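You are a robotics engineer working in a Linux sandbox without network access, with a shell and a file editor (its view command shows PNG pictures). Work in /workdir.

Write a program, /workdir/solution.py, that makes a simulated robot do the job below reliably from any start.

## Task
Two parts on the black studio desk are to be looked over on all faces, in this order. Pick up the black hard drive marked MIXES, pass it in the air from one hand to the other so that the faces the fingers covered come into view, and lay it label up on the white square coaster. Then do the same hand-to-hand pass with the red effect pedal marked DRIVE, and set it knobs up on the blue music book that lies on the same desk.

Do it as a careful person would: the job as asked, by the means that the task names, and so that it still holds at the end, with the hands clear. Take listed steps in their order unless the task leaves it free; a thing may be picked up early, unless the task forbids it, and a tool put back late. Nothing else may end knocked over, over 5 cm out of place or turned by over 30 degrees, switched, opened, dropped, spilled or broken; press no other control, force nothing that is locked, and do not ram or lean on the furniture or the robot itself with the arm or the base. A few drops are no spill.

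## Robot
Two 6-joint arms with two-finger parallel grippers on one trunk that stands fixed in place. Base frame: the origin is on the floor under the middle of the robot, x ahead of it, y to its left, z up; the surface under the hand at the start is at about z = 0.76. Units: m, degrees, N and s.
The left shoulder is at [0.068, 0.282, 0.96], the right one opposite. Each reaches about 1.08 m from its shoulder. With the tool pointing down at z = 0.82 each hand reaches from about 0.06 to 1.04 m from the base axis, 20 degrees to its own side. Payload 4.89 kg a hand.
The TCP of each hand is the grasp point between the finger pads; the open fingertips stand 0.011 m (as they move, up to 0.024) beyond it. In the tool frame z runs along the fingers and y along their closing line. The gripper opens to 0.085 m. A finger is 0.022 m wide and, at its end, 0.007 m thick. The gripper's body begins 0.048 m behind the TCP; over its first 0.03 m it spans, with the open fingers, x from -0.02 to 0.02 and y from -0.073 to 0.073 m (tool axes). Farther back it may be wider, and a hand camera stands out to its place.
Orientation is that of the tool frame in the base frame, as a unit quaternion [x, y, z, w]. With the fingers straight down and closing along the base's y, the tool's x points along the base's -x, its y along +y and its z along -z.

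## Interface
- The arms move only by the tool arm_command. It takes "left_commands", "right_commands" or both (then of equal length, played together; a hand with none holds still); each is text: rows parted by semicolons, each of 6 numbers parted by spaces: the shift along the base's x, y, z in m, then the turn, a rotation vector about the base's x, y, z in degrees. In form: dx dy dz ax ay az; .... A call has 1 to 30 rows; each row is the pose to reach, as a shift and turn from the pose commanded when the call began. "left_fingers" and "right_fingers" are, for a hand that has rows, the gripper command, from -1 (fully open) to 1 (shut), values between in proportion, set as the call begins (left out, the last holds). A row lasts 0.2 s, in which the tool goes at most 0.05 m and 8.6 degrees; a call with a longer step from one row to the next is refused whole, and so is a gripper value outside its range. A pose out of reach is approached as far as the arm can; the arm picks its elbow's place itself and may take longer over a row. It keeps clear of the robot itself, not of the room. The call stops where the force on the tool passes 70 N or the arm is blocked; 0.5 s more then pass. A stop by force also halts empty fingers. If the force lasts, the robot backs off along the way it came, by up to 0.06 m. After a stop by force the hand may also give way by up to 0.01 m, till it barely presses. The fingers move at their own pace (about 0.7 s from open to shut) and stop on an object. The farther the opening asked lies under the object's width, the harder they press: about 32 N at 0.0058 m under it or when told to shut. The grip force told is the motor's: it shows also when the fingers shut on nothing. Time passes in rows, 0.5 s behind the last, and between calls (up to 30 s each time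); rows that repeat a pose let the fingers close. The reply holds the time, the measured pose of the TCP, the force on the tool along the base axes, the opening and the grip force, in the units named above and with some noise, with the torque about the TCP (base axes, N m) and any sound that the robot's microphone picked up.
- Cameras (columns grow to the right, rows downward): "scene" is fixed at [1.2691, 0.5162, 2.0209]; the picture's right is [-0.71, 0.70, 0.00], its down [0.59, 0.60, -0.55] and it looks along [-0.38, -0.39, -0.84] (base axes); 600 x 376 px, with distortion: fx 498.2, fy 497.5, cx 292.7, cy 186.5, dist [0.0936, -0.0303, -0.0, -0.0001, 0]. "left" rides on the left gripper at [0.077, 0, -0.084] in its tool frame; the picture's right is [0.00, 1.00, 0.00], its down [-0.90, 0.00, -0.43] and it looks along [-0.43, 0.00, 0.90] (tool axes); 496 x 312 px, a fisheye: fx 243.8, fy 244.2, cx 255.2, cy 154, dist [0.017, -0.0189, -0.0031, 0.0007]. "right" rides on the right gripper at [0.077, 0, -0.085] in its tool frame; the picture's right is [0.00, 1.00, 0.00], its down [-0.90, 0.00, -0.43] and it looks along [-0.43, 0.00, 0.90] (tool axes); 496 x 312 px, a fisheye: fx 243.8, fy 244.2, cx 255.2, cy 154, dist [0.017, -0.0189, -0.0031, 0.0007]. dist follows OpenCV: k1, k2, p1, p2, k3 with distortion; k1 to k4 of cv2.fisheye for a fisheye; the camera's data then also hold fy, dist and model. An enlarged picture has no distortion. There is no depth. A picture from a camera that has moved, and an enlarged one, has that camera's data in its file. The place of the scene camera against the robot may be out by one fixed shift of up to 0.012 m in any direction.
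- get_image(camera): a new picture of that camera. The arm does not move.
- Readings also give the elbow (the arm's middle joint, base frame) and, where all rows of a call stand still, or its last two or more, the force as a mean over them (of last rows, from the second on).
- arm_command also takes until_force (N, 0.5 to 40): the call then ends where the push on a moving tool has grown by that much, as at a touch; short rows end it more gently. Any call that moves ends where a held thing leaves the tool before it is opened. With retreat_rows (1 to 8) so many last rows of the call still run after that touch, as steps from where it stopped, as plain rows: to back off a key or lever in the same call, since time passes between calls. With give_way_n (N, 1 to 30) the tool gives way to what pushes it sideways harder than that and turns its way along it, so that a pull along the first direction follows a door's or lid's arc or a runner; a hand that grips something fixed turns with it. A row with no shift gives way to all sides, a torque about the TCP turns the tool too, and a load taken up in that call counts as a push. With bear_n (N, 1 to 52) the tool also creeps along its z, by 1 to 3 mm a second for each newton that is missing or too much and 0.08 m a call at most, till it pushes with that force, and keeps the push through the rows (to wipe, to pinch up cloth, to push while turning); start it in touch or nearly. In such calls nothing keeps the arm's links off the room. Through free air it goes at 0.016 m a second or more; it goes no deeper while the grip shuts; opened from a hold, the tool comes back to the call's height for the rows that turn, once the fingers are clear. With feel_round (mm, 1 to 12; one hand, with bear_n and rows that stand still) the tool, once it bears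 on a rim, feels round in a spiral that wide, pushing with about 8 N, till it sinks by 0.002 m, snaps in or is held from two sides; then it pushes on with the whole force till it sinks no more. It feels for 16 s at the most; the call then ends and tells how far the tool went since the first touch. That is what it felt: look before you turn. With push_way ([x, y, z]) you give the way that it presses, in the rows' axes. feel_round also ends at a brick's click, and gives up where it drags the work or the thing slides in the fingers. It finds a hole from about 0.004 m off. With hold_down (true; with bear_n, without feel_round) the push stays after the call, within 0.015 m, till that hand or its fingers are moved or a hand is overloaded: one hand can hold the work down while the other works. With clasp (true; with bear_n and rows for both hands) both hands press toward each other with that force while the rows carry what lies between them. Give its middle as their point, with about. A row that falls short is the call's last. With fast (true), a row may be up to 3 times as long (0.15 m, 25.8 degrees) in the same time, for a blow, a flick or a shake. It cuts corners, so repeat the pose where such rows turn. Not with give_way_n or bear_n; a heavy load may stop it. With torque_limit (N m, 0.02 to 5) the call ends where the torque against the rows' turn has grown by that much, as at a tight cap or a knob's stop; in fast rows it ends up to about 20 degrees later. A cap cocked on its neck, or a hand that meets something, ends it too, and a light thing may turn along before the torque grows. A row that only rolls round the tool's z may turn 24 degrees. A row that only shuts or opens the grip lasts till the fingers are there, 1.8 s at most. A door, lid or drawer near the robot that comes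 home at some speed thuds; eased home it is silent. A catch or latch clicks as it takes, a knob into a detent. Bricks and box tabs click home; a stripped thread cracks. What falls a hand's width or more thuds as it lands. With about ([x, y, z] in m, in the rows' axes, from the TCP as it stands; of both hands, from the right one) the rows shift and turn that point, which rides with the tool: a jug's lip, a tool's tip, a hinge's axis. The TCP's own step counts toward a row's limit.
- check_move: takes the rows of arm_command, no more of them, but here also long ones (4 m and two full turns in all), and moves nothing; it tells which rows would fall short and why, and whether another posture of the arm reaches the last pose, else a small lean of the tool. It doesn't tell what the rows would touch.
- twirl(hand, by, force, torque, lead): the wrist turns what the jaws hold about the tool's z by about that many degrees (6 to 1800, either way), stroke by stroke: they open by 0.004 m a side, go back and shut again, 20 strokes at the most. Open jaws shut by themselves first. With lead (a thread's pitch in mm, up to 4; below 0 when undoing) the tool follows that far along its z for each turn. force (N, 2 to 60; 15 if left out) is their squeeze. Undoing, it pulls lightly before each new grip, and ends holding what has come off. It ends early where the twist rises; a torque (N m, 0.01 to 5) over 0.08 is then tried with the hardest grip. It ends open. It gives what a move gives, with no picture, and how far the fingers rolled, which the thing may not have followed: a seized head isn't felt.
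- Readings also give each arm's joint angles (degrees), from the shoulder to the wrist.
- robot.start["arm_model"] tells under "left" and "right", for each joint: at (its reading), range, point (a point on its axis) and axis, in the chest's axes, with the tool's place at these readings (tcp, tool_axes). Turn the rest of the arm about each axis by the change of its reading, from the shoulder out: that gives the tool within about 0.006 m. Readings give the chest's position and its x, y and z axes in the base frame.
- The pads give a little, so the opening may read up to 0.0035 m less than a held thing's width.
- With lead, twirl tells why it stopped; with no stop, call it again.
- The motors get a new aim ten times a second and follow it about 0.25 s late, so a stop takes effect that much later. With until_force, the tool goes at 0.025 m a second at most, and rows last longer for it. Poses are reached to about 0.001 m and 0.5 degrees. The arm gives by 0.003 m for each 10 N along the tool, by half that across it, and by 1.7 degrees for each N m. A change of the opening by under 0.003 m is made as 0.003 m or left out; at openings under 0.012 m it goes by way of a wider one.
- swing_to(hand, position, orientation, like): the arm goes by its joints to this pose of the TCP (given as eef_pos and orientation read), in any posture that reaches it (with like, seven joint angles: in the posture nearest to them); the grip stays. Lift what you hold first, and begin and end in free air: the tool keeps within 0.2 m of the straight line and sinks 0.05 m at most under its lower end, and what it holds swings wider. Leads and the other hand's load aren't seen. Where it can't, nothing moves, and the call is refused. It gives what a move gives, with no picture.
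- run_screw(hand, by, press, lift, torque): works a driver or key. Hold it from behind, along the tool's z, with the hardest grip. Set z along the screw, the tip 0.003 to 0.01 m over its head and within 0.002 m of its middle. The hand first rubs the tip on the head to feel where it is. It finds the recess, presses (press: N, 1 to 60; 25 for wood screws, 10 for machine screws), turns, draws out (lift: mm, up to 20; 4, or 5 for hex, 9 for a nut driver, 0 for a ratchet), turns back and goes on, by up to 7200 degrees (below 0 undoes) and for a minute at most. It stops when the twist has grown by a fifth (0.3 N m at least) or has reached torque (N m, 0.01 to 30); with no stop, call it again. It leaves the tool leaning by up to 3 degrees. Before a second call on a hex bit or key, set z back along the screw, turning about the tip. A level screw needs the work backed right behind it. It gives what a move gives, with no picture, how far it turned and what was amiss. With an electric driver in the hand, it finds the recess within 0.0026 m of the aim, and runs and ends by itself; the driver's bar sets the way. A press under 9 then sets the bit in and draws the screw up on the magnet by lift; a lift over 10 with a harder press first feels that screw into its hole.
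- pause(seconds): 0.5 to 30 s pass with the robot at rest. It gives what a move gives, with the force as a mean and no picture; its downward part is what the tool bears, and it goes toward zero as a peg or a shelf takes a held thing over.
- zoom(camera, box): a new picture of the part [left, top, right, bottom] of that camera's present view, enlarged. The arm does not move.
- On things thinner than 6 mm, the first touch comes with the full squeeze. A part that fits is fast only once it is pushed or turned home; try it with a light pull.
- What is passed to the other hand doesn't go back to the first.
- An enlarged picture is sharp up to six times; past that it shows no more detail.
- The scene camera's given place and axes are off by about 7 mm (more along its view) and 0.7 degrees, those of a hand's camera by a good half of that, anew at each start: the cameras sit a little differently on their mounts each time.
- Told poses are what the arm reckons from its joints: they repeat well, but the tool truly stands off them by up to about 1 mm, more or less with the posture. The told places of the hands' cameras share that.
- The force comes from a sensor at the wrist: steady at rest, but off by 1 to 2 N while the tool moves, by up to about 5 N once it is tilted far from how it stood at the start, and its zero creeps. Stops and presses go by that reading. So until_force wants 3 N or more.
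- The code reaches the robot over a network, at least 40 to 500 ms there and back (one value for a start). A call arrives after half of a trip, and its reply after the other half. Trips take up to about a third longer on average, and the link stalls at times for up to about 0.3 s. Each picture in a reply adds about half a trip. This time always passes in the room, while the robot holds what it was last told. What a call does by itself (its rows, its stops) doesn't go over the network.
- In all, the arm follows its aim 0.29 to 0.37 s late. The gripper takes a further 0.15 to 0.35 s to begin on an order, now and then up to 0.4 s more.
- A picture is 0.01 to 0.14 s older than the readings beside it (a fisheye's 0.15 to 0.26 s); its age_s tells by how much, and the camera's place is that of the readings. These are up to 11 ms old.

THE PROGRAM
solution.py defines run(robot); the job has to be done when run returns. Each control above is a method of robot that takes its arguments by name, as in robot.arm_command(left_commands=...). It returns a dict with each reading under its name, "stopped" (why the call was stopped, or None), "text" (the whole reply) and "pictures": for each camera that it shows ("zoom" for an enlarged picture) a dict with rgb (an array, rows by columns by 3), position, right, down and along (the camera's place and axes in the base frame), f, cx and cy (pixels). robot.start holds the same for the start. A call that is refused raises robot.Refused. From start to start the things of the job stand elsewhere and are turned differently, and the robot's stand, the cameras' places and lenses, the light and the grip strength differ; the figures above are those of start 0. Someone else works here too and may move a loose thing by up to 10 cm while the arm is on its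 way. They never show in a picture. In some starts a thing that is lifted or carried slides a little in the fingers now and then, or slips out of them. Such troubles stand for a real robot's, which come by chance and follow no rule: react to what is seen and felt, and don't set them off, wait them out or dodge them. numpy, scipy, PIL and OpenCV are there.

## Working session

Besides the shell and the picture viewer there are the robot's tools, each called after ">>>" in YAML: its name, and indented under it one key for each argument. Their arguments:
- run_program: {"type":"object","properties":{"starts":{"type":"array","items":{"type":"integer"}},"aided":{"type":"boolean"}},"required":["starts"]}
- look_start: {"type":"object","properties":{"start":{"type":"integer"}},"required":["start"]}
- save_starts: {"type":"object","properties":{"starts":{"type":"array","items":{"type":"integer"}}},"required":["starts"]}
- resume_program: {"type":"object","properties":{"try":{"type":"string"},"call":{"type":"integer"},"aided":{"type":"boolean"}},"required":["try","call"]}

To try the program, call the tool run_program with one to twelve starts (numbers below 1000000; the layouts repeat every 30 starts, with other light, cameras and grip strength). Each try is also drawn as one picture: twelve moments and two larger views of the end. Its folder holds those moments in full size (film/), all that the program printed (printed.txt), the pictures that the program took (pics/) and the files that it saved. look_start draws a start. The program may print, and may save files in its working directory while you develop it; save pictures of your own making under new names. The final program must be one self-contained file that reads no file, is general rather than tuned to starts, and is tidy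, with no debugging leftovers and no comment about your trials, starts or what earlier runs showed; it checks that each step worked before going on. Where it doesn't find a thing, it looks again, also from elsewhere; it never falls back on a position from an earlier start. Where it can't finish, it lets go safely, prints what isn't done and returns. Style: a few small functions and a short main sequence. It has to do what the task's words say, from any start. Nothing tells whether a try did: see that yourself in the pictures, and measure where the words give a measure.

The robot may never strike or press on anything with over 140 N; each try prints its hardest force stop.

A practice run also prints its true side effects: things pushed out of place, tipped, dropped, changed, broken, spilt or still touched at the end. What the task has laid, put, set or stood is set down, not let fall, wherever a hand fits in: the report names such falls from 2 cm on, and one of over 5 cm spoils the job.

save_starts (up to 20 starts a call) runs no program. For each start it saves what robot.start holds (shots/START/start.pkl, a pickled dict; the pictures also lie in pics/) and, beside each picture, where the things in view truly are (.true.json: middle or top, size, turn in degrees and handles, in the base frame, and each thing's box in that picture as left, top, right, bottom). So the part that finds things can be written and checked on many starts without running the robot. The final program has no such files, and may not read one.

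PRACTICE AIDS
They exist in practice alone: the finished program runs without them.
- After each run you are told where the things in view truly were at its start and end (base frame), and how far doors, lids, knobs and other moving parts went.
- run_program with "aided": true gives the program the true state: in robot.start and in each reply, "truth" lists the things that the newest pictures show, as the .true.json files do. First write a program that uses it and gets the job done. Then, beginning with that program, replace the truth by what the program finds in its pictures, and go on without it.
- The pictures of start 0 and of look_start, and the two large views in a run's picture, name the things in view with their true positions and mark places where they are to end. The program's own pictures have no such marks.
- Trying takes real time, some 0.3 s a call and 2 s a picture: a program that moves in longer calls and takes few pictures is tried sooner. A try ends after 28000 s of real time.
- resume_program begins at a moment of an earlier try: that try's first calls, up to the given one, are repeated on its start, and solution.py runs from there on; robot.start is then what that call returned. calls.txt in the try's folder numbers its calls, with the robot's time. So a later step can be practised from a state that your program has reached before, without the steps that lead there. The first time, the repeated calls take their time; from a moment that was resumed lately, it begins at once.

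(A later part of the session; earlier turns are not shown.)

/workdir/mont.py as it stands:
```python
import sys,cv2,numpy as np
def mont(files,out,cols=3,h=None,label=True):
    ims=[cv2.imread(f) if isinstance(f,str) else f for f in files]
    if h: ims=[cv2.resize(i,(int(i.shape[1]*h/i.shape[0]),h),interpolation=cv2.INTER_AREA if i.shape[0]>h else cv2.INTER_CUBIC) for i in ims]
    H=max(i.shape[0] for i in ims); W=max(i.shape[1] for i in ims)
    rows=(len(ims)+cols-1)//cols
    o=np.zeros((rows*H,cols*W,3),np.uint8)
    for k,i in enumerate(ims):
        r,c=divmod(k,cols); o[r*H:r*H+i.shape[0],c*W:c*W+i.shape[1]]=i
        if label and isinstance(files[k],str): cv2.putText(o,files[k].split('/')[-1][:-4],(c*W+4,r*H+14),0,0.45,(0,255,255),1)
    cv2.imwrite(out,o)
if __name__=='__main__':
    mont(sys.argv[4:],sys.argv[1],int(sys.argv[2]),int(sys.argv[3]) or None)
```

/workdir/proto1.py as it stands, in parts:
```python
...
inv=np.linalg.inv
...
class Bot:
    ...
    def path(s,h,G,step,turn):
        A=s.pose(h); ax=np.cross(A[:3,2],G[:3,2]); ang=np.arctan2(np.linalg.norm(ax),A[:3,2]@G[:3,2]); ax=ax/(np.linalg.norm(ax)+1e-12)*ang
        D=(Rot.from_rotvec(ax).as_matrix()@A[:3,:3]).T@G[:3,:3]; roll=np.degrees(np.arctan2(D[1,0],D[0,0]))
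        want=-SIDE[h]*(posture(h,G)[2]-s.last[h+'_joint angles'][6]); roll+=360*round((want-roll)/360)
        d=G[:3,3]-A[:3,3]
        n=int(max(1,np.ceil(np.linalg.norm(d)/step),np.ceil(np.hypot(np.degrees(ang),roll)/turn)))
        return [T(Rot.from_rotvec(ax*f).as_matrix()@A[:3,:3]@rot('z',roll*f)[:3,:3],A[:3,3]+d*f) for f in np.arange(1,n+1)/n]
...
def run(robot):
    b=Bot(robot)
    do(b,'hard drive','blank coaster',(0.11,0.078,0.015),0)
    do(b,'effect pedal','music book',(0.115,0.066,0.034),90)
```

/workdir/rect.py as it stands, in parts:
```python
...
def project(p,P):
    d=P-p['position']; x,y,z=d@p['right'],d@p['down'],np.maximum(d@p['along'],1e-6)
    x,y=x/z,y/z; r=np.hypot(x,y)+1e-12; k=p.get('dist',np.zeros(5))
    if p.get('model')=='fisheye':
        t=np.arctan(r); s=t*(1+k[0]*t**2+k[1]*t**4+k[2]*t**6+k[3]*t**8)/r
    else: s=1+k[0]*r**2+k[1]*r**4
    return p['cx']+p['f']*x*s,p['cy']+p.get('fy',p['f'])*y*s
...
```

View /workdir/my/m.png

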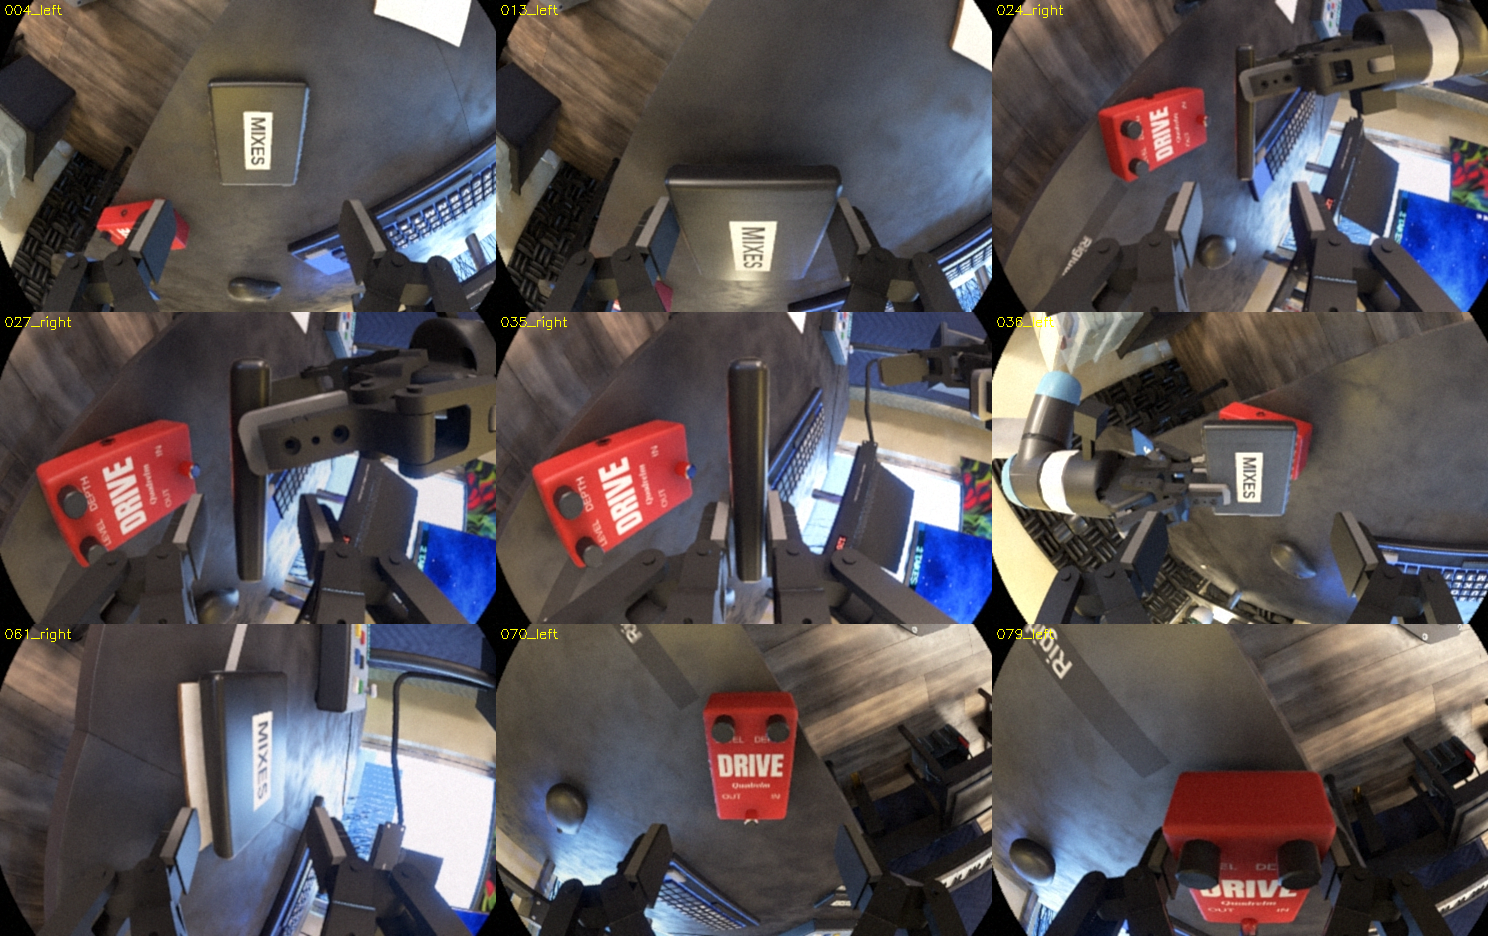

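```bash
mkdir -p /workdir/dev && cd /workdir/dev && cat > p1_geo.py <<'EOF'
"""Pass the hard drive and the effect pedal from hand to hand and set each on its place."""
import itertools
from collections import namedtuple

import cv2
import numpy as np
from numpy.linalg import inv, norm
from scipy.optimize import least_squares
from scipy.spatial.transform import Rotation

DESK = 0.76
SIDE = {'left': 1, 'right': -1}
OTHER = {'left': 'right', 'right': 'left'}


# ---------------------------------------------------------------- frames (4 x 4 matrices)

def frame(axes=np.eye(3), origin=(0, 0, 0)):
    matrix = np.eye(4)
    matrix[:3, :3], matrix[:3, 3] = axes, origin
    return matrix


def shift(x=0.0, y=0.0, z=0.0):
    return frame(origin=(x, y, z))


def turn(x=0.0, y=0.0, z=0.0):
    """A turn by a rotation vector in degrees."""
    return frame(cv2.Rodrigues(np.radians([x, y, z], dtype=float))[0])


def turn_between(start, end):
    """The rotation vector, in base axes and degrees, from one frame to another."""
    return Rotation.from_matrix(end[:3, :3] @ start[:3, :3].T).as_rotvec(degrees=True)


def carried(pose, points):
    return points @ pose[:3, :3].T + pose[:3, 3]


def yaw_of(pose):
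    return np.degrees(np.arctan2(pose[1, 0], pose[0, 0]))


def apart(one, other):
    """The level distance between two frames."""
    return norm(one[:2, 3] - other[:2, 3])


def lattice(*axes):
    return np.array(list(itertools.product(*axes)), dtype=float)

EOF
cat > p2_vis.py <<'EOF'

# ---------------------------------------------------------------- the things and how they look

def redness(rgb):
    return (rgb[..., 0] - rgb[..., 1:].max(-1)) / (rgb[..., 0] + 40)


def blueness(rgb):
    return (rgb[..., 2] - rgb[..., 0]) / (rgb[..., 2] + 40)


def whiteness(rgb):
    """White, leaving out lettering on red or blue."""
    coloured = cv2.dilate(np.maximum(redness(rgb), blueness(rgb)), np.ones((9, 9))) > 0.45
    return np.where(coloured, 0.25, rgb.min(-1) / 255)


# A thing's frame lies in the middle of its underside, x along its length. `size` is its body,
# `height` includes knobs, and `mark` is the box, flush with the body's top, that shows `tone`.
Thing = namedtuple('Thing', 'name size height mark tone')
DRIVE = Thing('hard drive', (0.110, 0.078, 0.015), 0.015, (0.061, 0.0225, 0.0001), whiteness)
COASTER = Thing('coaster', (0.095, 0.095, 0.004), 0.004, (0.095, 0.095, 0.0001), whiteness)
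PEDAL = Thing('effect pedal', (0.115, 0.066, 0.034), 0.050, (0.115, 0.066, 0.034), redness)
BOOK = Thing('music book', (0.220, 0.190, 0.008), 0.008, (0.220, 0.190, 0.0001), blueness)
THINGS = (DRIVE, COASTER, PEDAL, BOOK)


# ---------------------------------------------------------------- vision

View = namedtuple('View', 'hand picture camera')
Sighting = namedtuple('Sighting', 'thing view pose rays share')
BOX = lattice((-0.5, 0.5), (-0.5, 0.5), (-1, 0))
BOX_EDGES = np.array([(i, j) for i, j in itertools.combinations(range(8), 2) if i ^ j in (1, 2, 4)])
DESK_GRID = 0.003


def view_of(hand, picture, mount):
    axes = np.column_stack([picture['right'], picture['down'], picture['along']])
    return View(hand, picture, frame(axes, picture['position']) @ mount)


def sample(view, image, rays):
    """The image's values along rays given in the camera's axes; NaN outside the picture."""
    picture, k = view.picture, view.picture['dist']
    off_axis = np.hypot(rays[..., 0], rays[..., 1]) + 1e-12
    angle = np.arctan2(off_axis, rays[..., 2])
    scale = angle * np.polyval([k[3], k[2], k[1], k[0], 1], angle ** 2) / off_axis
    column = np.where(angle < 1.05, picture['cx'] + picture['f'] * rays[..., 0] * scale, -9)
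    row = picture['cy'] + picture['fy'] * rays[..., 1] * scale
    return cv2.remap(image.astype('f4'), column.astype('f4'), row.astype('f4'), cv2.INTER_LINEAR,
                     borderMode=cv2.BORDER_CONSTANT, borderValue=np.nan)


def outline(thing, pose, camera):
    """The ends and outward normals, in camera axes, of the edges that bound the thing's mark."""
    corners = carried(inv(camera) @ pose, BOX * thing.mark + (0, 0, thing.size[2]))
    starts, ends = corners[BOX_EDGES.T]
    normals = np.cross(starts, ends)
    normals /= -(norm(normals, axis=1) * np.sign(normals @ corners.mean(0)))[:, None]
    bounding = (normals @ corners.T).max(1) < 1e-9
    return starts[bounding], ends[bounding], normals[bounding]


def edge_rays(thing, pose, view, tone, reach):
    """Rays to where the tone falls off within `reach` pixels of the expected outline."""
    spots, outwards = [], []
    for start, end, normal in zip(*outline(thing, pose, view.camera)):
        length = norm(end - start)
        for along in np.arange(0.005, length - 0.004, 0.003):
            spots.append(start + (end - start) * along / length)
            outwards.append(normal / view.picture['f'])
    spots, outwards = spots / norm(spots, axis=1, keepdims=True), np.array(outwards)
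    steps = np.linspace(reach, -reach, 10 * reach + 1)
    rise = np.maximum.accumulate(sample(view, tone, spots[:, None] + outwards[:, None] * steps[:, None]), axis=1)
    outside, inside = rise[:, :1], rise[:, -1:]
    edge = reach - 0.2 * ((rise < (outside + inside) / 2).sum(1, keepdims=True) - 0.5)
    rays = spots + outwards * edge
    return rays[(inside - outside > 0.2)[:, 0]], len(spots)


def misses(thing, pose, view, rays):
    """How many pixels each ray passes outside the outline."""
    return (rays @ outline(thing, pose, view.camera)[2].T).max(1) * view.picture['f']


def slid(pose, by):
    return pose @ shift(by[0] / 1000, by[1] / 1000) @ turn(z=by[2])


def refine(thing, pose, view, tone):
    """Slide a guessed pose over the desk until its outline lies on the picture's edges."""
    for reach in (14, 8, 4):
        rays, spots = edge_rays(thing, pose, view, tone, reach)
        if len(rays) < spots / 4:
            return Sighting(thing, view, pose, rays, 0.0)
        fit = least_squares(lambda p: np.r_[misses(thing, slid(pose, p), view, rays) - p[3], p[:3] / 30, 2 * p[3]],
                            np.zeros(4), loss='cauchy', f_scale=reach / 5, xtol=1e-3, ftol=1e-3)
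        pose = slid(pose, fit.x)
    return Sighting(thing, view, pose, rays, (abs(fit.fun[:-4]) < 1.2).sum() / spots)


def guesses(thing, view, tone, level):
    """The few poses on the desk at which a rectangle of the mark's size is best outlined."""
    x, y = np.mgrid[0.45:1.1:DESK_GRID, -0.8:0.65:DESK_GRID]
    points = np.dstack([x, y, np.full_like(x, level + thing.size[2] - thing.mark[2] / 2)])
    slope = np.array(np.gradient(cv2.GaussianBlur(sample(view, tone, carried(inv(view.camera), points)), (3, 3), 0)))
    slope = np.nan_to_num(slope / (norm(slope, axis=0) + 0.04))
    inflow = -np.gradient(slope[0], axis=0) - np.gradient(slope[1], axis=1)
    half = np.array(thing.mark[:2]) / DESK_GRID / 2
    span = np.arange(-int(norm(half)) - 1, int(norm(half)) + 2)
    yaws, scores = range(0, 180, 5), []
    for yaw in yaws:
        local = abs(lattice(span, span) @ turn(z=yaw)[:2, :2])
        shape = np.clip(half + 0.5 - local, 0, 1).prod(1).reshape(len(span), -1)
        scores.append(cv2.filter2D(inflow, -1, shape.astype('f4')))
    best, best_yaw = np.max(scores, axis=0), np.argmax(scores, axis=0)
    for _ in range(3):
        at = np.unravel_index(best.argmax(), best.shape)
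        yield shift(x[at], y[at], level) @ turn(z=yaws[best_yaw[at]])
        best[np.hypot(x - x[at], y - y[at]) < thing.mark[1] / 2] = -np.inf


def sight(thing, view, level=DESK):
    """The best match of the thing in a view; `share` is the part of its outline that was seen."""
    tone = thing.tone(view.picture['rgb'].astype('f4'))
    return max((refine(thing, guess, view, tone) for guess in guesses(thing, view, tone, level)),
               key=lambda sighting: sighting.share)

EOF
cat > t_vis.py <<'EOF'
import pickle,json,sys,time
exec(open('p1_geo.py').read()+open('p2_vis.py').read())
NAME={'hard drive':(DRIVE,0,180),'blank coaster':(COASTER,0,90),'effect pedal':(PEDAL,90,180),'music book':(BOOK,0,180)}
for s in range(int(sys.argv[1]),int(sys.argv[2])):
    d=pickle.load(open(f'../shots/{s}/start.pkl','rb'))
    T={}
    for c in ['scene','left','right']:
        for t in json.load(open(f'../shots/{s}/pics/000_{c}.true.json'))['things']: T.setdefault(t['name'],t)
    t0=time.time()
    for h in SIDE:
        v=view_of(h,d['pictures'][h],np.eye(4)); o=''
        for n,(th,off,sym) in NAME.items():
            g=sight(th,v); t=T[n]
            e=(g.pose[:2,3]-t['centre'][:2])*1000; ey=(yaw_of(g.pose)-t['yaw']-off+sym/2)%sym-sym/2
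            o+=' | %s %.2f '%(n[:5],g.share)+('%4.0f %4.0f %5.1f'%(*e,ey) if norm(e)<30 else '   ---WRONG--- ')
        print('%2d'%s,h[0],o)
print(time.time()-t0)
EOF
python3 t_vis.py 0 30
```

```text
 0 l  | hard  0.91    3    3  -0.2 | blank 1.00    3    4   0.4 | effec 0.51    ---WRONG---  | music 0.61   -4   17  -0.4
 0 r  | hard  1.00   -6    3  -0.0 | blank 0.41    ---WRONG---  | effec 0.97   -4    2   0.5 | music 0.88   -3   -3   0.0
 1 l  | hard  1.00   -1   -6  -0.8 | blank 1.00    0   -3  -0.5 | effec 0.44    ---WRONG---  | music 0.22    ---WRONG--- 
 1 r  | hard  1.00   -3   -2   0.0 | blank 1.00   -4   -2   0.0 | effec 0.84   -2   -1  -0.3 | music 0.89   -7    3  -0.3
 2 l  | hard  1.00   -2    1   0.1 | blank 1.00   -1   -2  -0.2 | effec 0.95   -3    2   0.2 | music 0.58   -6   18  -0.8
 2 r  | hard  1.00   -5   -7   0.8 | blank 1.00   -7  -12   0.2 | effec 0.95   -4   -4   1.0 | music 0.96   -5   -2  -0.2
 3 l  | hard  1.00    3   -1   0.3 | blank 1.00    1   -3  -0.3 | effec 0.63    ---WRONG---  | music 0.90   -3    9  -0.7
 3 r  | hard  1.00   -6    4   0.4 | blank 0.53   -5    5  -0.1 | effec 0.63    ---WRONG---  | music 1.00   -6   -0  -0.3
 4 l  | hard  1.00   -5   -1   1.1 | blank 0.83   -4    2   1.0 | effec 0.00    ---WRONG---  | music 1.00    2    8   0.8
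 4 r  | hard  0.87    ---WRONG---  | blank 1.00   -6  -12   0.2 | effec 0.71   -3   -6  -0.6 | music 0.89   -6   -3  -0.1
 5 l  | hard  1.00   -0   -3   0.6 | blank 1.00   -2    0   0.3 | effec 0.65    ---WRONG---  | music 0.42    1   -2   0.6
 5 r  | hard  1.00   -3   -0   0.2 | blank 0.41    ---WRONG---  | effec 0.92   -2    2  -0.1 | music 0.88   -9    4   0.1
 6 l  | hard  1.00   -2   -7  -0.6 | blank 1.00   -4   -1  -0.4 | effec 0.52    ---WRONG---  | music 0.52  -10   -9  -0.9
 6 r  | hard  1.00   -1   -2  -0.8 | blank 0.34    ---WRONG---  | effec 0.64    ---WRONG---  | music 1.00   -2    2  -0.5
 7 l  | hard  1.00    3    3   0.1 | blank 1.00    2    2   0.4 | effec 0.35    ---WRONG---  | music 0.61    ---WRONG--- 
 7 r  | hard  1.00    1    3   0.5 | blank 0.41    ---WRONG---  | effec 0.92    2    3   0.4 | music 0.92    1    2  -0.2
 8 l  | hard  1.00   -2    2   0.4 | blank 1.00   -2    0  -0.1 | effec 0.51    ---WRONG---  | music 0.57   -3    9  -0.5
 8 r  | hard  1.00   -8  -10  -0.4 | blank 0.51    ---WRONG---  | effec 0.59    ---WRONG---  | music 1.00  -11   -3  -0.3
 9 l  | hard  1.00   -3   -5  -0.6 | blank 0.97   -2   -5  -0.4 | effec 0.42    ---WRONG---  | music 0.69   -6    2  -0.8
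 9 r  | hard  0.89    ---WRONG---  | blank 0.66    9   -5  -0.0 | effec 0.97    6   -1  -1.3 | music 0.80   -1    4  -0.9
10 l  | hard  1.00   -0   -4  -0.1 | blank 0.99   -0   -3  -0.1 | effec 1.00    0   -8  -0.6 | music 0.30    ---WRONG--- 
10 r  | hard  1.00    6    5   0.1 | blank 0.68    6    9   0.2 | effec 0.82    8    3  -1.1 | music 0.94    2   -0  -0.4
11 l  | hard  1.00   -8    1  -0.7 | blank 1.00   -6   -1  -0.7 | effec 0.00    ---WRONG---  | music 0.84  -14   19   0.4
11 r  | hard  0.87    ---WRONG---  | blank 0.42    ---WRONG---  | effec 0.51    ---WRONG---  | music 0.96   -3    1   0.5
12 l  | hard  0.89    ---WRONG---  | blank 1.00   -6   -0   0.1 | effec 0.41    ---WRONG---  | music 1.00   -8   13   0.7
12 r  | hard  1.00   -6   -9  -0.4 | blank 1.00   -7  -12  -0.0 | effec 0.82   -8   -6  -1.6 | music 0.76  -12   -2   0.4
13 l  | hard  0.89   -2   -0   3.8 | blank 1.00   -3   -7   0.2 | effec 0.58    ---WRONG---  | music 0.84   -5    8   0.4
13 r  | hard  1.00   -6    3   0.3 | blank 0.47    ---WRONG---  | effec 0.80   -4    3   1.4 | music 1.00   -6    2   0.4
14 l  | hard  1.00    4   -6   0.8 | blank 1.00    2   -8  -0.1 | effec 0.41    ---WRONG---  | music 0.77    4   -1  -0.3
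14 r  | hard  1.00    0   -4   0.7 | blank 1.00    0   -7  -0.5 | effec 0.79    0   -2   0.4 | music 0.87   -4   -1  -0.3
15 l  | hard  1.00   -9   -4   0.5 | blank 0.91   -9   -6   0.2 | effec 0.55    ---WRONG---  | music 0.98   -9    1   0.8
15 r  | hard  0.89    ---WRONG---  | blank 0.41    ---WRONG---  | effec 0.94   -1    3  -0.0 | music 1.00   -2    1   0.6
16 l  | hard  0.93    ---WRONG---  | blank 1.00   -5    2  -0.4 | effec 0.52    ---WRONG---  | music 0.54   -5    5   0.9
16 r  | hard  0.87    ---WRONG---  | blank 1.00   -8   -4  -0.7 | effec 0.95   -7   -0  -0.1 | music 0.92  -13    0   0.2
17 l  | hard  1.00    7    0  -0.2 | blank 1.00    7   -4   0.0 | effec 0.99    6    5  -0.4 | music 0.53   -0   18   0.3
17 r  | hard  1.00   -1    2  -0.2 | blank 0.34    ---WRONG---  | effec 0.57    ---WRONG---  | music 1.00   -2   -4  -0.3
18 l  | hard  1.00   -3   -1  -0.9 | blank 1.00   -2   -1  -0.6 | effec 0.39    ---WRONG---  | music 0.48   -7   13  -0.1
18 r  | hard  1.00   -2   -9  -0.6 | blank 1.00   -2  -14  -0.0 | effec 0.66   -1   -4  -0.7 | music 0.80   -7   -1  -0.3
19 l  | hard  0.87    ---WRONG---  | blank 1.00   -9    2   0.1 | effec 0.24    ---WRONG---  | music 0.97   -8   17   0.4
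19 r  | hard  0.89    ---WRONG---  | blank 1.00   -8   -5  -0.1 | effec 0.52    ---WRONG---  | music 1.00   -9    0   0.3
20 l  | hard  1.00    5   -7  -0.3 | blank 1.00    5   -2  -0.5 | effec 0.42    ---WRONG---  | music 0.39    2    1  -0.1
20 r  | hard  1.00   -3   -5  -0.4 | blank 0.57   -4  -10  -0.4 | effec 0.32    ---WRONG---  | music 0.87   -3   -2   0.6
21 l  | hard  1.00    0    6  -0.1 | blank 1.00    0    4   0.4 | effec 0.00    ---WRONG---  | music 0.52   -3   24   0.6
21 r  | hard  1.00    4   -3   0.4 | blank 0.34    ---WRONG---  | effec 0.59    ---WRONG---  | music 1.00    5    3   0.6
22 l  | hard  1.00   -2   -4   1.3 | blank 1.00   -5   -6   0.8 | effec 0.44    ---WRONG---  | music 1.00    6   -9   1.0
22 r  | hard  1.00   -3   -6   0.9 | blank 0.30    ---WRONG---  | effec 0.95    0   -0   0.2 | music 0.89   -1    6   0.2
23 l  | hard  1.00   -1   -6   0.1 | blank 0.97   -4   -6   0.2 | effec 0.00    ---WRONG---  | music 0.00    ---WRONG--- 
23 r  | hard  1.00   -0   -2  -0.1 | blank 0.43    ---WRONG---  | effec 0.42    ---WRONG---  | music 0.80   -2   -2  -0.3
24 l  | hard  1.00   -2    5  -0.2 | blank 1.00   -3    3   0.1 | effec 0.94    0    4   1.4 | music 0.44    0   14   0.2
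24 r  | hard  1.00    2    6  -0.1 | blank 0.41    ---WRONG---  | effec 0.93    2    4   0.1 | music 1.00   -1   -1  -0.6
25 l  | hard  1.00   -4    5  -0.7 | blank 1.00   -1    9   0.1 | effec 0.43    ---WRONG---  | music 0.49   -3    3   0.6
25 r  | hard  1.00   -4    8  -0.5 | blank 0.53   -3    9  -0.1 | effec 0.98   -4    2  -0.2 | music 1.00   -4   -0   0.6
26 l  | hard  1.00   -2   -7  -0.2 | blank 0.69   -3    1   0.2 | effec 0.18    ---WRONG---  | music 0.00    ---WRONG--- 
26 r  | hard  1.00   -2    9   0.4 | blank 0.60   -5   15   1.0 | effec 0.91   -4    6   0.4 | music 0.87   -5    5  -0.1
27 l  | hard  0.89    ---WRONG---  | blank 1.00    0    1  -0.6 | effec 0.37    ---WRONG---  | music 0.56   -6   -5  -1.1
27 r  | hard  1.00   -4   -5  -0.6 | blank 0.72   -3   -8   0.0 | effec 0.32    ---WRONG---  | music 0.89   -6    3  -0.4
28 l  | hard  1.00    6    0   0.3 | blank 1.00    5    2   0.0 | effec 0.22    ---WRONG---  | music 0.88    7    2   0.4
28 r  | hard  1.00   -5    3   0.3 | blank 1.00   -7    1  -0.0 | effec 0.35    ---WRONG---  | music 0.94   -5    3   0.5
29 l  | hard  1.00    5   -1   0.0 | blank 1.00    3    1   0.6 | effec 0.36    ---WRONG---  | music 0.85    4    4   0.7
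29 r  | hard  1.00    5    2  -0.5 | blank 0.29    ---WRONG---  | effec 0.65    ---WRONG---  | music 1.00    2   -1  -0.2
1.923494815826416
```

```bash
cd /workdir/dev && cat > t_dbg.py <<'EOF'
import pickle,json,sys,time
sys.path.insert(0,'..')
from mont import mont
exec(open('p1_geo.py').read()+open('p2_vis.py').read())
ims=[]
for s,h in ((0,'left'),(1,'left'),(3,'left'),(3,'right'),(7,'left'),(28,'left')):
    d=pickle.load(open(f'../shots/{s}/start.pkl','rb'))
    v=view_of(h,d['pictures'][h],np.eye(4)); rgb=v.picture['rgb'].astype('f4')
    x, y = np.mgrid[0.45:1.1:DESK_GRID, -0.8:0.65:DESK_GRID]
    points = np.dstack([x, y, np.full_like(x, 0.777)])
    t=sample(v,redness(rgb),carried(inv(v.camera),points))
    im=cv2.cvtColor(np.clip(np.nan_to_num(t)*300+20,0,255).astype('u1'),8)
    for k,g in enumerate(guesses(PEDAL,v,redness(rgb),DESK)):
        c=carried(g,np.array([[1,1,0],[1,-1,0],[-1,-1,0],[-1,1,0]])*[.0575,.033,0])
        cv2.polylines(im,[np.int32(np.c_[(c[:,1]+.8)/DESK_GRID,(c[:,0]-.45)/DESK_GRID])],True,[(0,255,0),(0,255,255),(0,0,255)][k])
    ims.append(im)
mont(ims,'../my/m.png',3)
EOF
python3 t_dbg.py
```

```text
(no output)
```

View /workdir/my/m.png

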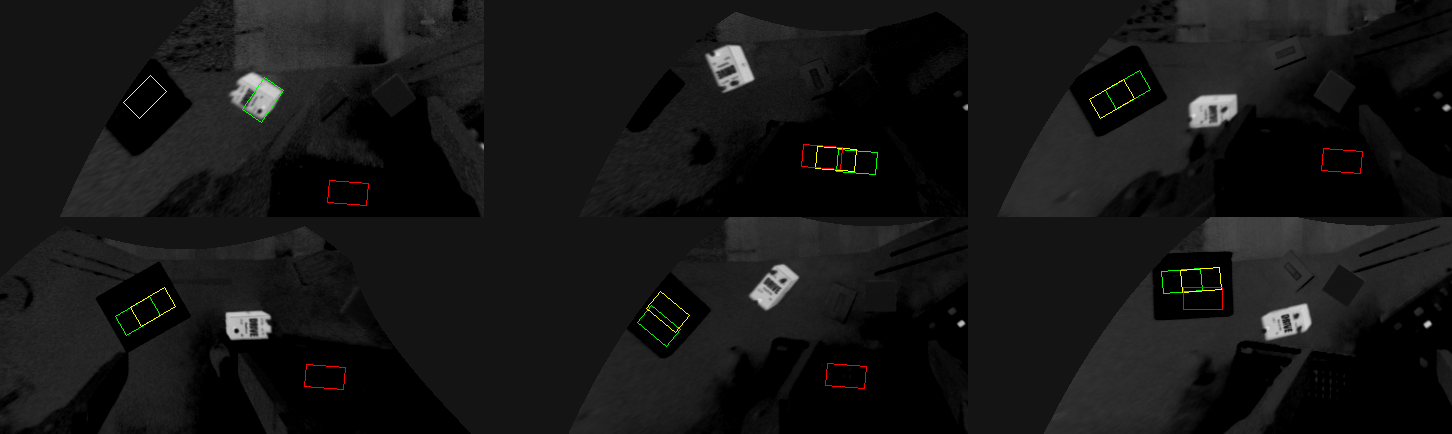

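```bash
cd /workdir/dev && python3 - <<'EOF'
s=open('p2_vis.py').read()
s=s.replace("return (rgb[..., 0] - rgb[..., 1:].max(-1)) / (rgb[..., 0] + 40)","return np.maximum(0.15, (rgb[..., 0] - rgb[..., 1:].max(-1)) / (rgb[..., 0] + 40))")
s=s.replace("return (rgb[..., 2] - rgb[..., 0]) / (rgb[..., 2] + 40)","return np.maximum(0.0, (rgb[..., 2] - rgb[..., 0]) / (rgb[..., 2] + 40))")
s=s.replace("""np.r_[misses(thing, slid(pose, p), view, rays) - p[3], p[:3] / 30, 2 * p[3]]""","""np.r_[misses(thing, slid(pose, p), view, rays) - np.tanh(p[3]), p[:3] / 30, p[3]]""")
s=s.replace("level + thing.size[2] - thing.mark[2] / 2","level + thing.size[2]")
open('p2_vis.py','w').write(s)
EOF
python3 t_vis.py 0 30 | cut -c1-140
```

```text
 0 l  | hard  0.91    3    3  -0.2 | blank 1.00    3    4   0.4 | effec 0.85    2    3  -2.0 | music 0.61   -5   18  -0.5
 0 r  | hard  1.00   -6    3  -0.0 | blank 0.35    ---WRONG---  | effec 0.97   -5    2   0.7 | music 0.85   -4   -3  -0.1
 1 l  | hard  1.00   -1   -6  -0.8 | blank 1.00    0   -3  -0.5 | effec 0.89   -4  -13  -0.3 | music 0.28    ---WRONG--- 
 1 r  | hard  1.00   -3   -2   0.0 | blank 1.00   -4   -2   0.0 | effec 0.84   -2   -1  -0.3 | music 0.88   -7    3  -0.2
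 2 l  | hard  1.00   -2    1   0.1 | blank 1.00   -1   -2  -0.2 | effec 0.94   -3    2   0.3 | music 0.57   -7   18  -0.9
 2 r  | hard  1.00   -5   -7   0.7 | blank 1.00   -7  -12   0.2 | effec 0.90   -4   -4   1.0 | music 0.96   -5   -2  -0.0
 3 l  | hard  1.00    3   -1   0.3 | blank 1.00    1   -3  -0.3 | effec 0.82    3   -1   1.1 | music 0.90   -3   10  -0.8
 3 r  | hard  1.00   -6    4   0.4 | blank 0.53   -5    5  -0.2 | effec 0.91   -5    1   0.2 | music 1.00   -6   -0  -0.3
 4 l  | hard  1.00   -5   -1   1.1 | blank 0.83   -4    2   1.0 | effec 0.93   -2    0   0.5 | music 1.00    1    9   0.9
 4 r  | hard  0.87    ---WRONG---  | blank 1.00   -6  -12   0.1 | effec 0.71   -3   -6  -0.7 | music 0.89   -6   -3  -0.0
 5 l  | hard  1.00   -0   -3   0.5 | blank 1.00   -2    0   0.3 | effec 0.93    0   -6   0.5 | music 0.42    1   -1   0.6
 5 r  | hard  1.00   -3   -0   0.2 | blank 0.40    ---WRONG---  | effec 0.88   -2    2   0.0 | music 0.86   -9    4   0.2
 6 l  | hard  1.00   -2   -7  -0.6 | blank 1.00   -4   -1  -0.4 | effec 0.95   -7  -12  -0.4 | music 0.52  -10   -7  -1.0
 6 r  | hard  1.00   -1   -2  -0.8 | blank 0.34    ---WRONG---  | effec 0.89   -0   -1  -0.6 | music 1.00   -2    2  -0.5
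 7 l  | hard  1.00    3    3   0.1 | blank 1.00    2    2   0.4 | effec 0.95    5    3  -0.0 | music 0.59    3   14  -0.0
 7 r  | hard  1.00    1    2   0.6 | blank 0.41    ---WRONG---  | effec 0.89    2    3   0.4 | music 0.92    1    3  -0.2
 8 l  | hard  1.00   -2    2   0.4 | blank 1.00   -2    0  -0.1 | effec 0.88   -3    4   1.2 | music 0.55   -3    7  -0.3
 8 r  | hard  1.00   -8  -10  -0.4 | blank 0.47    ---WRONG---  | effec 0.86   -9   -5  -0.1 | music 1.00  -12   -2  -0.3
 9 l  | hard  1.00   -3   -5  -0.7 | blank 0.97   -2   -5  -0.4 | effec 0.91   -4   -7  -0.7 | music 0.68   -7    2  -0.6
 9 r  | hard  0.89    ---WRONG---  | blank 0.66    9   -5  -0.0 | effec 0.97    5   -1  -1.1 | music 0.83   -1    4  -0.8
10 l  | hard  1.00   -0   -4  -0.1 | blank 0.99   -0   -3  -0.1 | effec 1.00    0   -8  -0.6 | music 0.28    ---WRONG--- 
10 r  | hard  1.00    6    5   0.1 | blank 0.68    6    9   0.3 | effec 0.73    7    3  -0.6 | music 0.94    2    0  -0.3
11 l  | hard  1.00   -8    1  -0.7 | blank 1.00   -6   -1  -0.7 | effec 0.53   -9    2  -0.1 | music 0.84  -14   20   0.5
11 r  | hard  0.87    ---WRONG---  | blank 0.34    ---WRONG---  | effec 0.91   -0   -2   0.4 | music 0.96   -3    1   0.5
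12 l  | hard  0.89    ---WRONG---  | blank 1.00   -6   -0   0.1 | effec 0.42    ---WRONG---  | music 1.00   -8   13   0.7
12 r  | hard  1.00   -6   -9  -0.4 | blank 1.00   -7  -12  -0.0 | effec 0.75   -8   -5  -0.6 | music 0.84  -13   -1   0.5
13 l  | hard  0.89   -2   -0   3.9 | blank 1.00   -3   -7   0.2 | effec 0.75   -3    4  -0.7 | music 0.93   -6   11   0.5
13 r  | hard  1.00   -6    3   0.4 | blank 0.44    ---WRONG---  | effec 0.78   -4    2   1.3 | music 1.00   -6    3   0.4
14 l  | hard  1.00    4   -6   0.8 | blank 1.00    2   -8  -0.1 | effec 0.89    5   -7   1.4 | music 0.78    3    1  -0.4
14 r  | hard  1.00    0   -4   0.7 | blank 1.00    0   -7  -0.5 | effec 0.77    0   -2   0.5 | music 0.84   -4   -1  -0.2
15 l  | hard  1.00   -9   -4   0.5 | blank 0.91   -9   -6   0.2 | effec 0.92   -7   -5   0.2 | music 1.00  -10    1   0.9
15 r  | hard  0.89    ---WRONG---  | blank 0.41    ---WRONG---  | effec 0.84   -2    2  -0.2 | music 1.00   -3    1   0.6
16 l  | hard  0.93    ---WRONG---  | blank 1.00   -5    2  -0.4 | effec 0.91   -6   -1   1.1 | music 0.46   -5    1   1.2
16 r  | hard  0.87    ---WRONG---  | blank 1.00   -8   -4  -0.7 | effec 0.95   -8   -0   0.2 | music 0.92  -13    1   0.3
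17 l  | hard  1.00    7    0  -0.2 | blank 1.00    7   -4   0.0 | effec 0.96    6    6  -0.3 | music 0.52   -0   18   0.1
17 r  | hard  1.00   -1    2  -0.1 | blank 0.38    ---WRONG---  | effec 0.91   -1    0  -0.3 | music 1.00   -2   -3  -0.3
18 l  | hard  1.00   -3   -1  -0.9 | blank 1.00   -2   -1  -0.6 | effec 0.87   -4   -3  -1.0 | music 0.47   -7   12  -0.1
18 r  | hard  1.00   -2   -9  -0.6 | blank 1.00   -2  -14  -0.0 | effec 0.60   -2   -4  -0.8 | music 0.79   -7   -0  -0.2
19 l  | hard  0.87    ---WRONG---  | blank 1.00   -9    2   0.1 | effec 0.89   -6    7  -0.0 | music 0.96   -8   17   0.4
19 r  | hard  0.89    ---WRONG---  | blank 1.00   -8   -5  -0.1 | effec 0.40   -6   -2   1.3 | music 0.99   -9    1   0.4
20 l  | hard  1.00    5   -7  -0.2 | blank 1.00    5   -2  -0.5 | effec 0.93    3  -11  -0.3 | music 0.38    1   -2  -0.2
20 r  | hard  1.00   -3   -5  -0.4 | blank 0.57   -4  -10  -0.3 | effec 0.55   -1   -2  -1.3 | music 0.87   -3   -2   0.6
21 l  | hard  1.00    0    6  -0.1 | blank 1.00    0    4   0.4 | effec 0.85   -1    8  -0.5 | music 0.52   -3   25   0.4
21 r  | hard  1.00    4   -3   0.6 | blank 0.32    ---WRONG---  | effec 0.83    6    1  -0.6 | music 1.00    5    4   0.6
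22 l  | hard  1.00   -2   -4   1.3 | blank 1.00   -5   -6   0.8 | effec 0.89    2  -10  -0.2 | music 0.87    5   -8   1.1
22 r  | hard  1.00   -3   -6   0.9 | blank 0.23    ---WRONG---  | effec 0.93   -0   -0   0.2 | music 0.88   -1    6   0.3
23 l  | hard  1.00   -1   -6   0.0 | blank 0.97   -4   -6   0.2 | effec 0.56   -8  -27  -0.9 | music 0.73    2   -8  -0.0
23 r  | hard  1.00   -0   -2  -0.1 | blank 0.41    ---WRONG---  | effec 0.53    0   -1  -0.4 | music 0.79   -2   -2  -0.3
24 l  | hard  1.00   -2    5  -0.1 | blank 1.00   -3    3   0.1 | effec 0.94    0    4   1.5 | music 0.44    ---WRONG--- 
24 r  | hard  1.00    2    6  -0.1 | blank 0.35    ---WRONG---  | effec 0.93    2    4   0.2 | music 1.00   -2   -1  -0.6
25 l  | hard  1.00   -4    5  -0.7 | blank 1.00   -1    9   0.1 | effec 0.91   -4   -4   0.2 | music 0.50   -2    4   0.7
25 r  | hard  1.00   -4    8  -0.5 | blank 0.53   -3    9  -0.1 | effec 0.98   -4    2  -0.0 | music 1.00   -4    0   0.6
26 l  | hard  1.00   -2   -7  -0.2 | blank 0.69   -3    1   0.2 | effec 0.36   -6  -11   0.2 | music 0.42    ---WRONG--- 
26 r  | hard  1.00   -2    9   0.4 | blank 0.60   -5   15   1.1 | effec 0.90   -4    5   0.5 | music 0.87   -6    5  -0.1
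27 l  | hard  0.89    ---WRONG---  | blank 1.00    0    1  -0.6 | effec 0.88   -2  -11  -1.2 | music 0.56   -5   -3  -0.3
27 r  | hard  1.00   -4   -5  -0.6 | blank 0.72   -3   -8   0.0 | effec 0.93   -3   -0  -0.3 | music 0.89   -7    3  -0.4
28 l  | hard  1.00    6    0   0.4 | blank 1.00    5    2   0.0 | effec 0.94    9   -0   1.6 | music 0.88    7    2   0.4
28 r  | hard  1.00   -6    3   0.2 | blank 1.00   -7    1  -0.0 | effec 0.36   -7    3  -0.3 | music 0.93   -5    4   0.6
29 l  | hard  1.00    5   -1   0.0 | blank 1.00    3    1   0.6 | effec 0.85    7   -3  -0.6 | music 0.86    4    5   0.5
29 r  | hard  1.00    5    2  -0.5 | blank 0.35    ---WRONG---  | effec 0.92    4    0  -0.1 | music 1.00    2   -1  -0.1
2.012294054031372
```

```bash
cd /workdir/dev && cat > t_dbg.py <<'EOF'
import pickle,json,sys,time
sys.path.insert(0,'..')
from mont import mont
exec(open('p1_geo.py').read()+open('p2_vis.py').read())
def px(v,r):
    p=v.picture;k=p['dist'];o=np.hypot(r[:,0],r[:,1]);a=np.arctan2(o,r[:,2]);s=a*np.polyval([k[3],k[2],k[1],k[0],1],a*a)/o
    return np.c_[p['cx']+p['f']*r[:,0]*s,p['cy']+p['fy']*r[:,1]*s]
ims=[]
for s,h in ((4,'right'),(9,'right'),(11,'right'),(12,'left'),(16,'left'),(19,'left')):
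    d=pickle.load(open(f'../shots/{s}/start.pkl','rb'))
    v=view_of(h,d['pictures'][h],np.eye(4))
    g=sight(DRIVE,v); im=v.picture['rgb'][...,::-1].copy(); print(g.pose[:2,3],g.share)
    for u in px(v,g.rays): cv2.circle(im,tuple(np.int32(u+.5)),0,(0,0,255))
    ims.append(im)
mont(ims,'../my/m.png',3)
EOF
python3 t_dbg.py
```

```text
[ 0.89459208 -0.14355512] 0.8695652173913043
[0.79718268 0.00759639] 0.8913043478260869
[ 0.87167572 -0.08055389] 0.8695652173913043
[ 0.81839523 -0.15408859] 0.8913043478260869
[ 0.80562906 -0.49169098] 0.9347826086956522
[0.80759942 0.41729685] 0.8695652173913043
```

View /workdir/my/m.png

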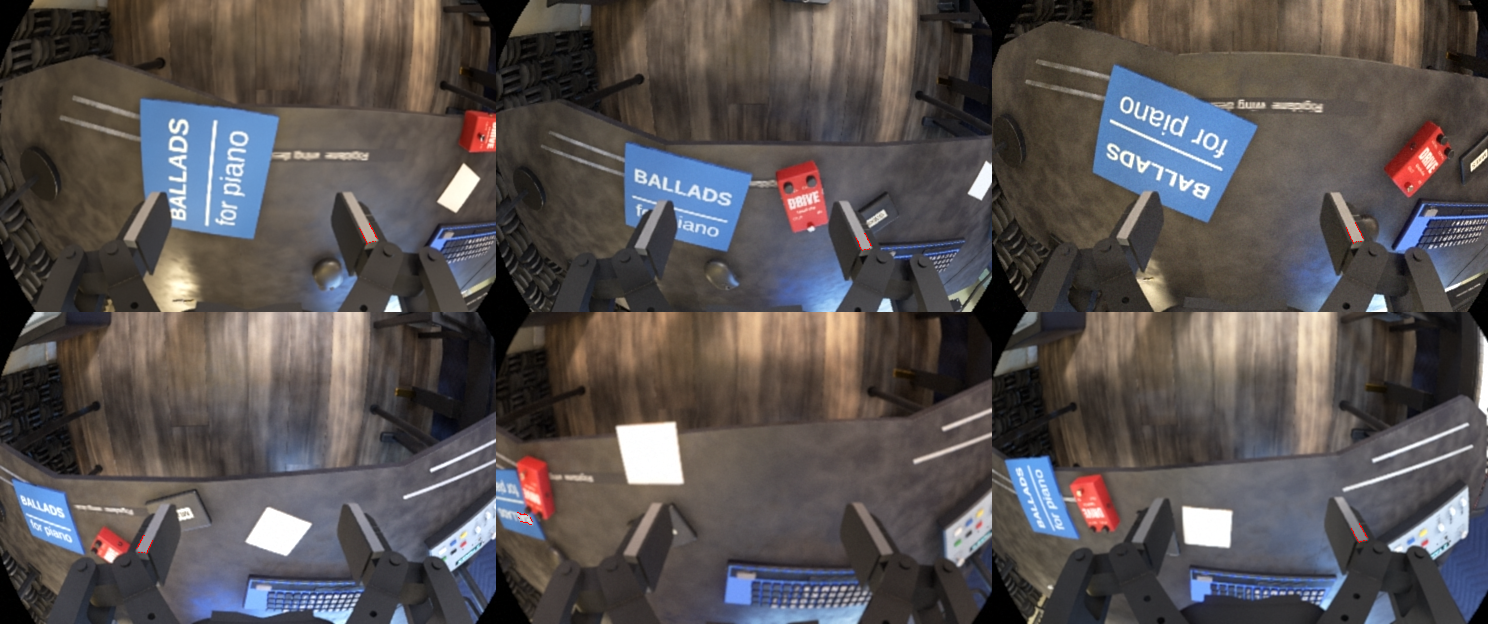

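```bash
cd /workdir/dev && python3 - <<'EOF'
s=open('p2_vis.py').read()
s=s.replace("View = namedtuple('View', 'hand picture camera')","View = namedtuple('View', 'hand picture camera tool opening')")
a=s.index("def view_of"); b=s.index("def outline")
s=s[:a]+'''def view_of(hand, picture, mount, readings):
    axes = np.column_stack([picture['right'], picture['down'], picture['along']])
    return View(hand, picture, frame(axes, picture['position']) @ mount,
                tool_pose(readings, hand), readings[hand + '_gripper_width'])


def meets_pad(view, rays):
    """Which rays end on the pale edges of the hand's own finger pads."""
    camera = inv(view.tool) @ view.camera
    ways = rays @ camera[:3, :3].T
    spots = camera[:3, 3] + ways * (camera[0, 3] - 0.011) / np.maximum(-ways[..., :1], 1e-6)
    return (spots[..., 2] < fingertip(view.opening) + 0.005) & (abs(abs(spots[..., 1]) - view.opening / 2 - 0.004) < 0.009)


def sample(view, image, rays):
    """The fisheye image's values along rays given in the camera's axes; NaN where it shows nothing."""
    picture, k = view.picture, view.picture['dist']
    off_axis = np.hypot(rays[..., 0], rays[..., 1]) + 1e-12
    angle = np.arctan2(off_axis, rays[..., 2])
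    scale = angle * np.polyval([k[3], k[2], k[1], k[0], 1], angle ** 2) / off_axis
    column = np.where((angle > 0.95) | meets_pad(view, rays), -9, picture['cx'] + picture['f'] * rays[..., 0] * scale)
    row = picture['cy'] + picture['fy'] * rays[..., 1] * scale
    return cv2.remap(image.astype('f4'), column.astype('f4'), row.astype('f4'), cv2.INTER_LINEAR,
                     borderMode=cv2.BORDER_CONSTANT, borderValue=np.nan)


'''+s[b:]
open('p2_vis.py','w').write(s)
g=open('p1_geo.py').read()
g+='''
def tool_pose(readings, hand):
    return frame(Rotation.from_quat(readings[hand + '_orientation']).as_matrix(), readings[hand + '_eef_pos'])


def fingertip(opening):
    """How far the fingertips stand beyond the TCP."""
    return np.sqrt(0.0575 ** 2 - (opening / 2 - 0.0057) ** 2) - 0.033

'''
open('p1_geo.py','w').write(g)
EOF
sed -i "s/np.eye(4)); o=''/np.eye(4),d); o=''/" t_vis.py; python3 t_vis.py 0 30 > /tmp/o.txt; python3 - <<'EOF'
import re,collections
w=collections.defaultdict(list); r=collections.defaultdict(list)
for l in open('/tmp/o.txt'):
    for p in l.split('|')[1:]:
        n,sh=p.split()[:2]; (w if 'WRONG' in p else r)[n].append(float(sh))
for n in r: print(n,'wrong',sorted(w[n])[-6:],'right',sorted(r[n])[:14],len(r[n]))
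EOF
```

```text
hard wrong [0.76, 0.76, 0.76, 0.78, 0.85, 0.89] right [0.7, 0.76, 0.87, 1.0, 1.0, 1.0, 1.0, 1.0, 1.0, 1.0, 1.0, 1.0, 1.0, 1.0] 42
blank wrong [0.41, 0.43, 0.44, 0.45, 0.47, 0.51] right [0.0, 0.44, 0.69, 0.69, 0.72, 0.78, 0.8, 0.86, 0.87, 0.92, 0.95, 0.96, 0.97, 0.97] 41
effec wrong [0.0, 0.0] right [0.0, 0.0, 0.36, 0.36, 0.48, 0.49, 0.55, 0.58, 0.64, 0.67, 0.67, 0.68, 0.7, 0.7] 58
music wrong [0.39, 0.41, 0.44, 0.44, 0.45, 0.45] right [0.4, 0.41, 0.44, 0.45, 0.47, 0.47, 0.52, 0.53, 0.55, 0.57, 0.58, 0.65, 0.67, 0.74] 43
```

```bash
cd /workdir/dev && grep -E "hard  0.(7|8|9)" /tmp/o.txt | cut -c1-40; cat > t_dbg.py <<'EOF'
import pickle,json,sys,time,re
sys.path.insert(0,'..')
from mont import mont
exec(open('p1_geo.py').read()+open('p2_vis.py').read())
def px(v,r):
    p=v.picture;k=p['dist'];o=np.hypot(r[:,0],r[:,1]);a=np.arctan2(o,r[:,2]);s=a*np.polyval([k[3],k[2],k[1],k[0],1],a*a)/o
    return np.c_[p['cx']+p['f']*r[:,0]*s,p['cy']+p['fy']*r[:,1]*s]
ims=[]
for l in open('/tmp/o.txt'):
  if re.search(r'hard  0.(7|8|9)\d +---WRONG',l):
    s,h=int(l.split()[0]),{'l':'left','r':'right'}[l.split()[1]]
    d=pickle.load(open(f'../shots/{s}/start.pkl','rb'))
    v=view_of(h,d['pictures'][h],np.eye(4),d)
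    g=sight(DRIVE,v); im=v.picture['rgb'][...,::-1].copy(); print(s,h,g.pose[:2,3],g.share)
    for u in px(v,g.rays): cv2.circle(im,tuple(np.int32(u+.5)),1,(0,0,255))
    ims.append(im)
mont(ims[:9],'../my/m.png',3)
EOF
python3 t_dbg.py
```

```text
 0 l  | hard  0.70    3    3  -0.0 | bla
 4 r  | hard  0.78    ---WRONG---  | bla
 9 l  | hard  0.76    ---WRONG---  | bla
11 r  | hard  0.76    ---WRONG---  | bla
12 l  | hard  0.85    ---WRONG---  | bla
12 r  | hard  0.87   -6  -10  -0.8 | bla
13 l  | hard  0.89    ---WRONG---  | bla
15 r  | hard  0.72    ---WRONG---  | bla
16 r  | hard  0.72    ---WRONG---  | bla
19 l  | hard  0.70    ---WRONG---  | bla
19 r  | hard  0.76    ---WRONG---  | bla
23 l  | hard  0.76   -1   -6  -0.0 | bla
27 l  | hard  0.72    ---WRONG---  | bla
4 right [ 0.77247167 -0.37777208] 0.782608695652174
9 left [ 0.73965885 -0.32643669] 0.7608695652173914
11 right [ 0.66461042 -0.38688938] 0.7608695652173914
12 left [ 0.82520388 -0.41592157] 0.8478260869565217
13 left [ 0.75831214 -0.42753517] 0.8913043478260869
15 right [ 0.6592633 -0.4182811] 0.717391304347826
16 right [ 0.79681276 -0.50562037] 0.717391304347826
19 left [1.05178474 0.40056107] 0.6956521739130435
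19 right [ 0.80144642 -0.35987816] 0.7608695652173914
27 left [0.88054381 0.07567415] 0.717391304347826
```

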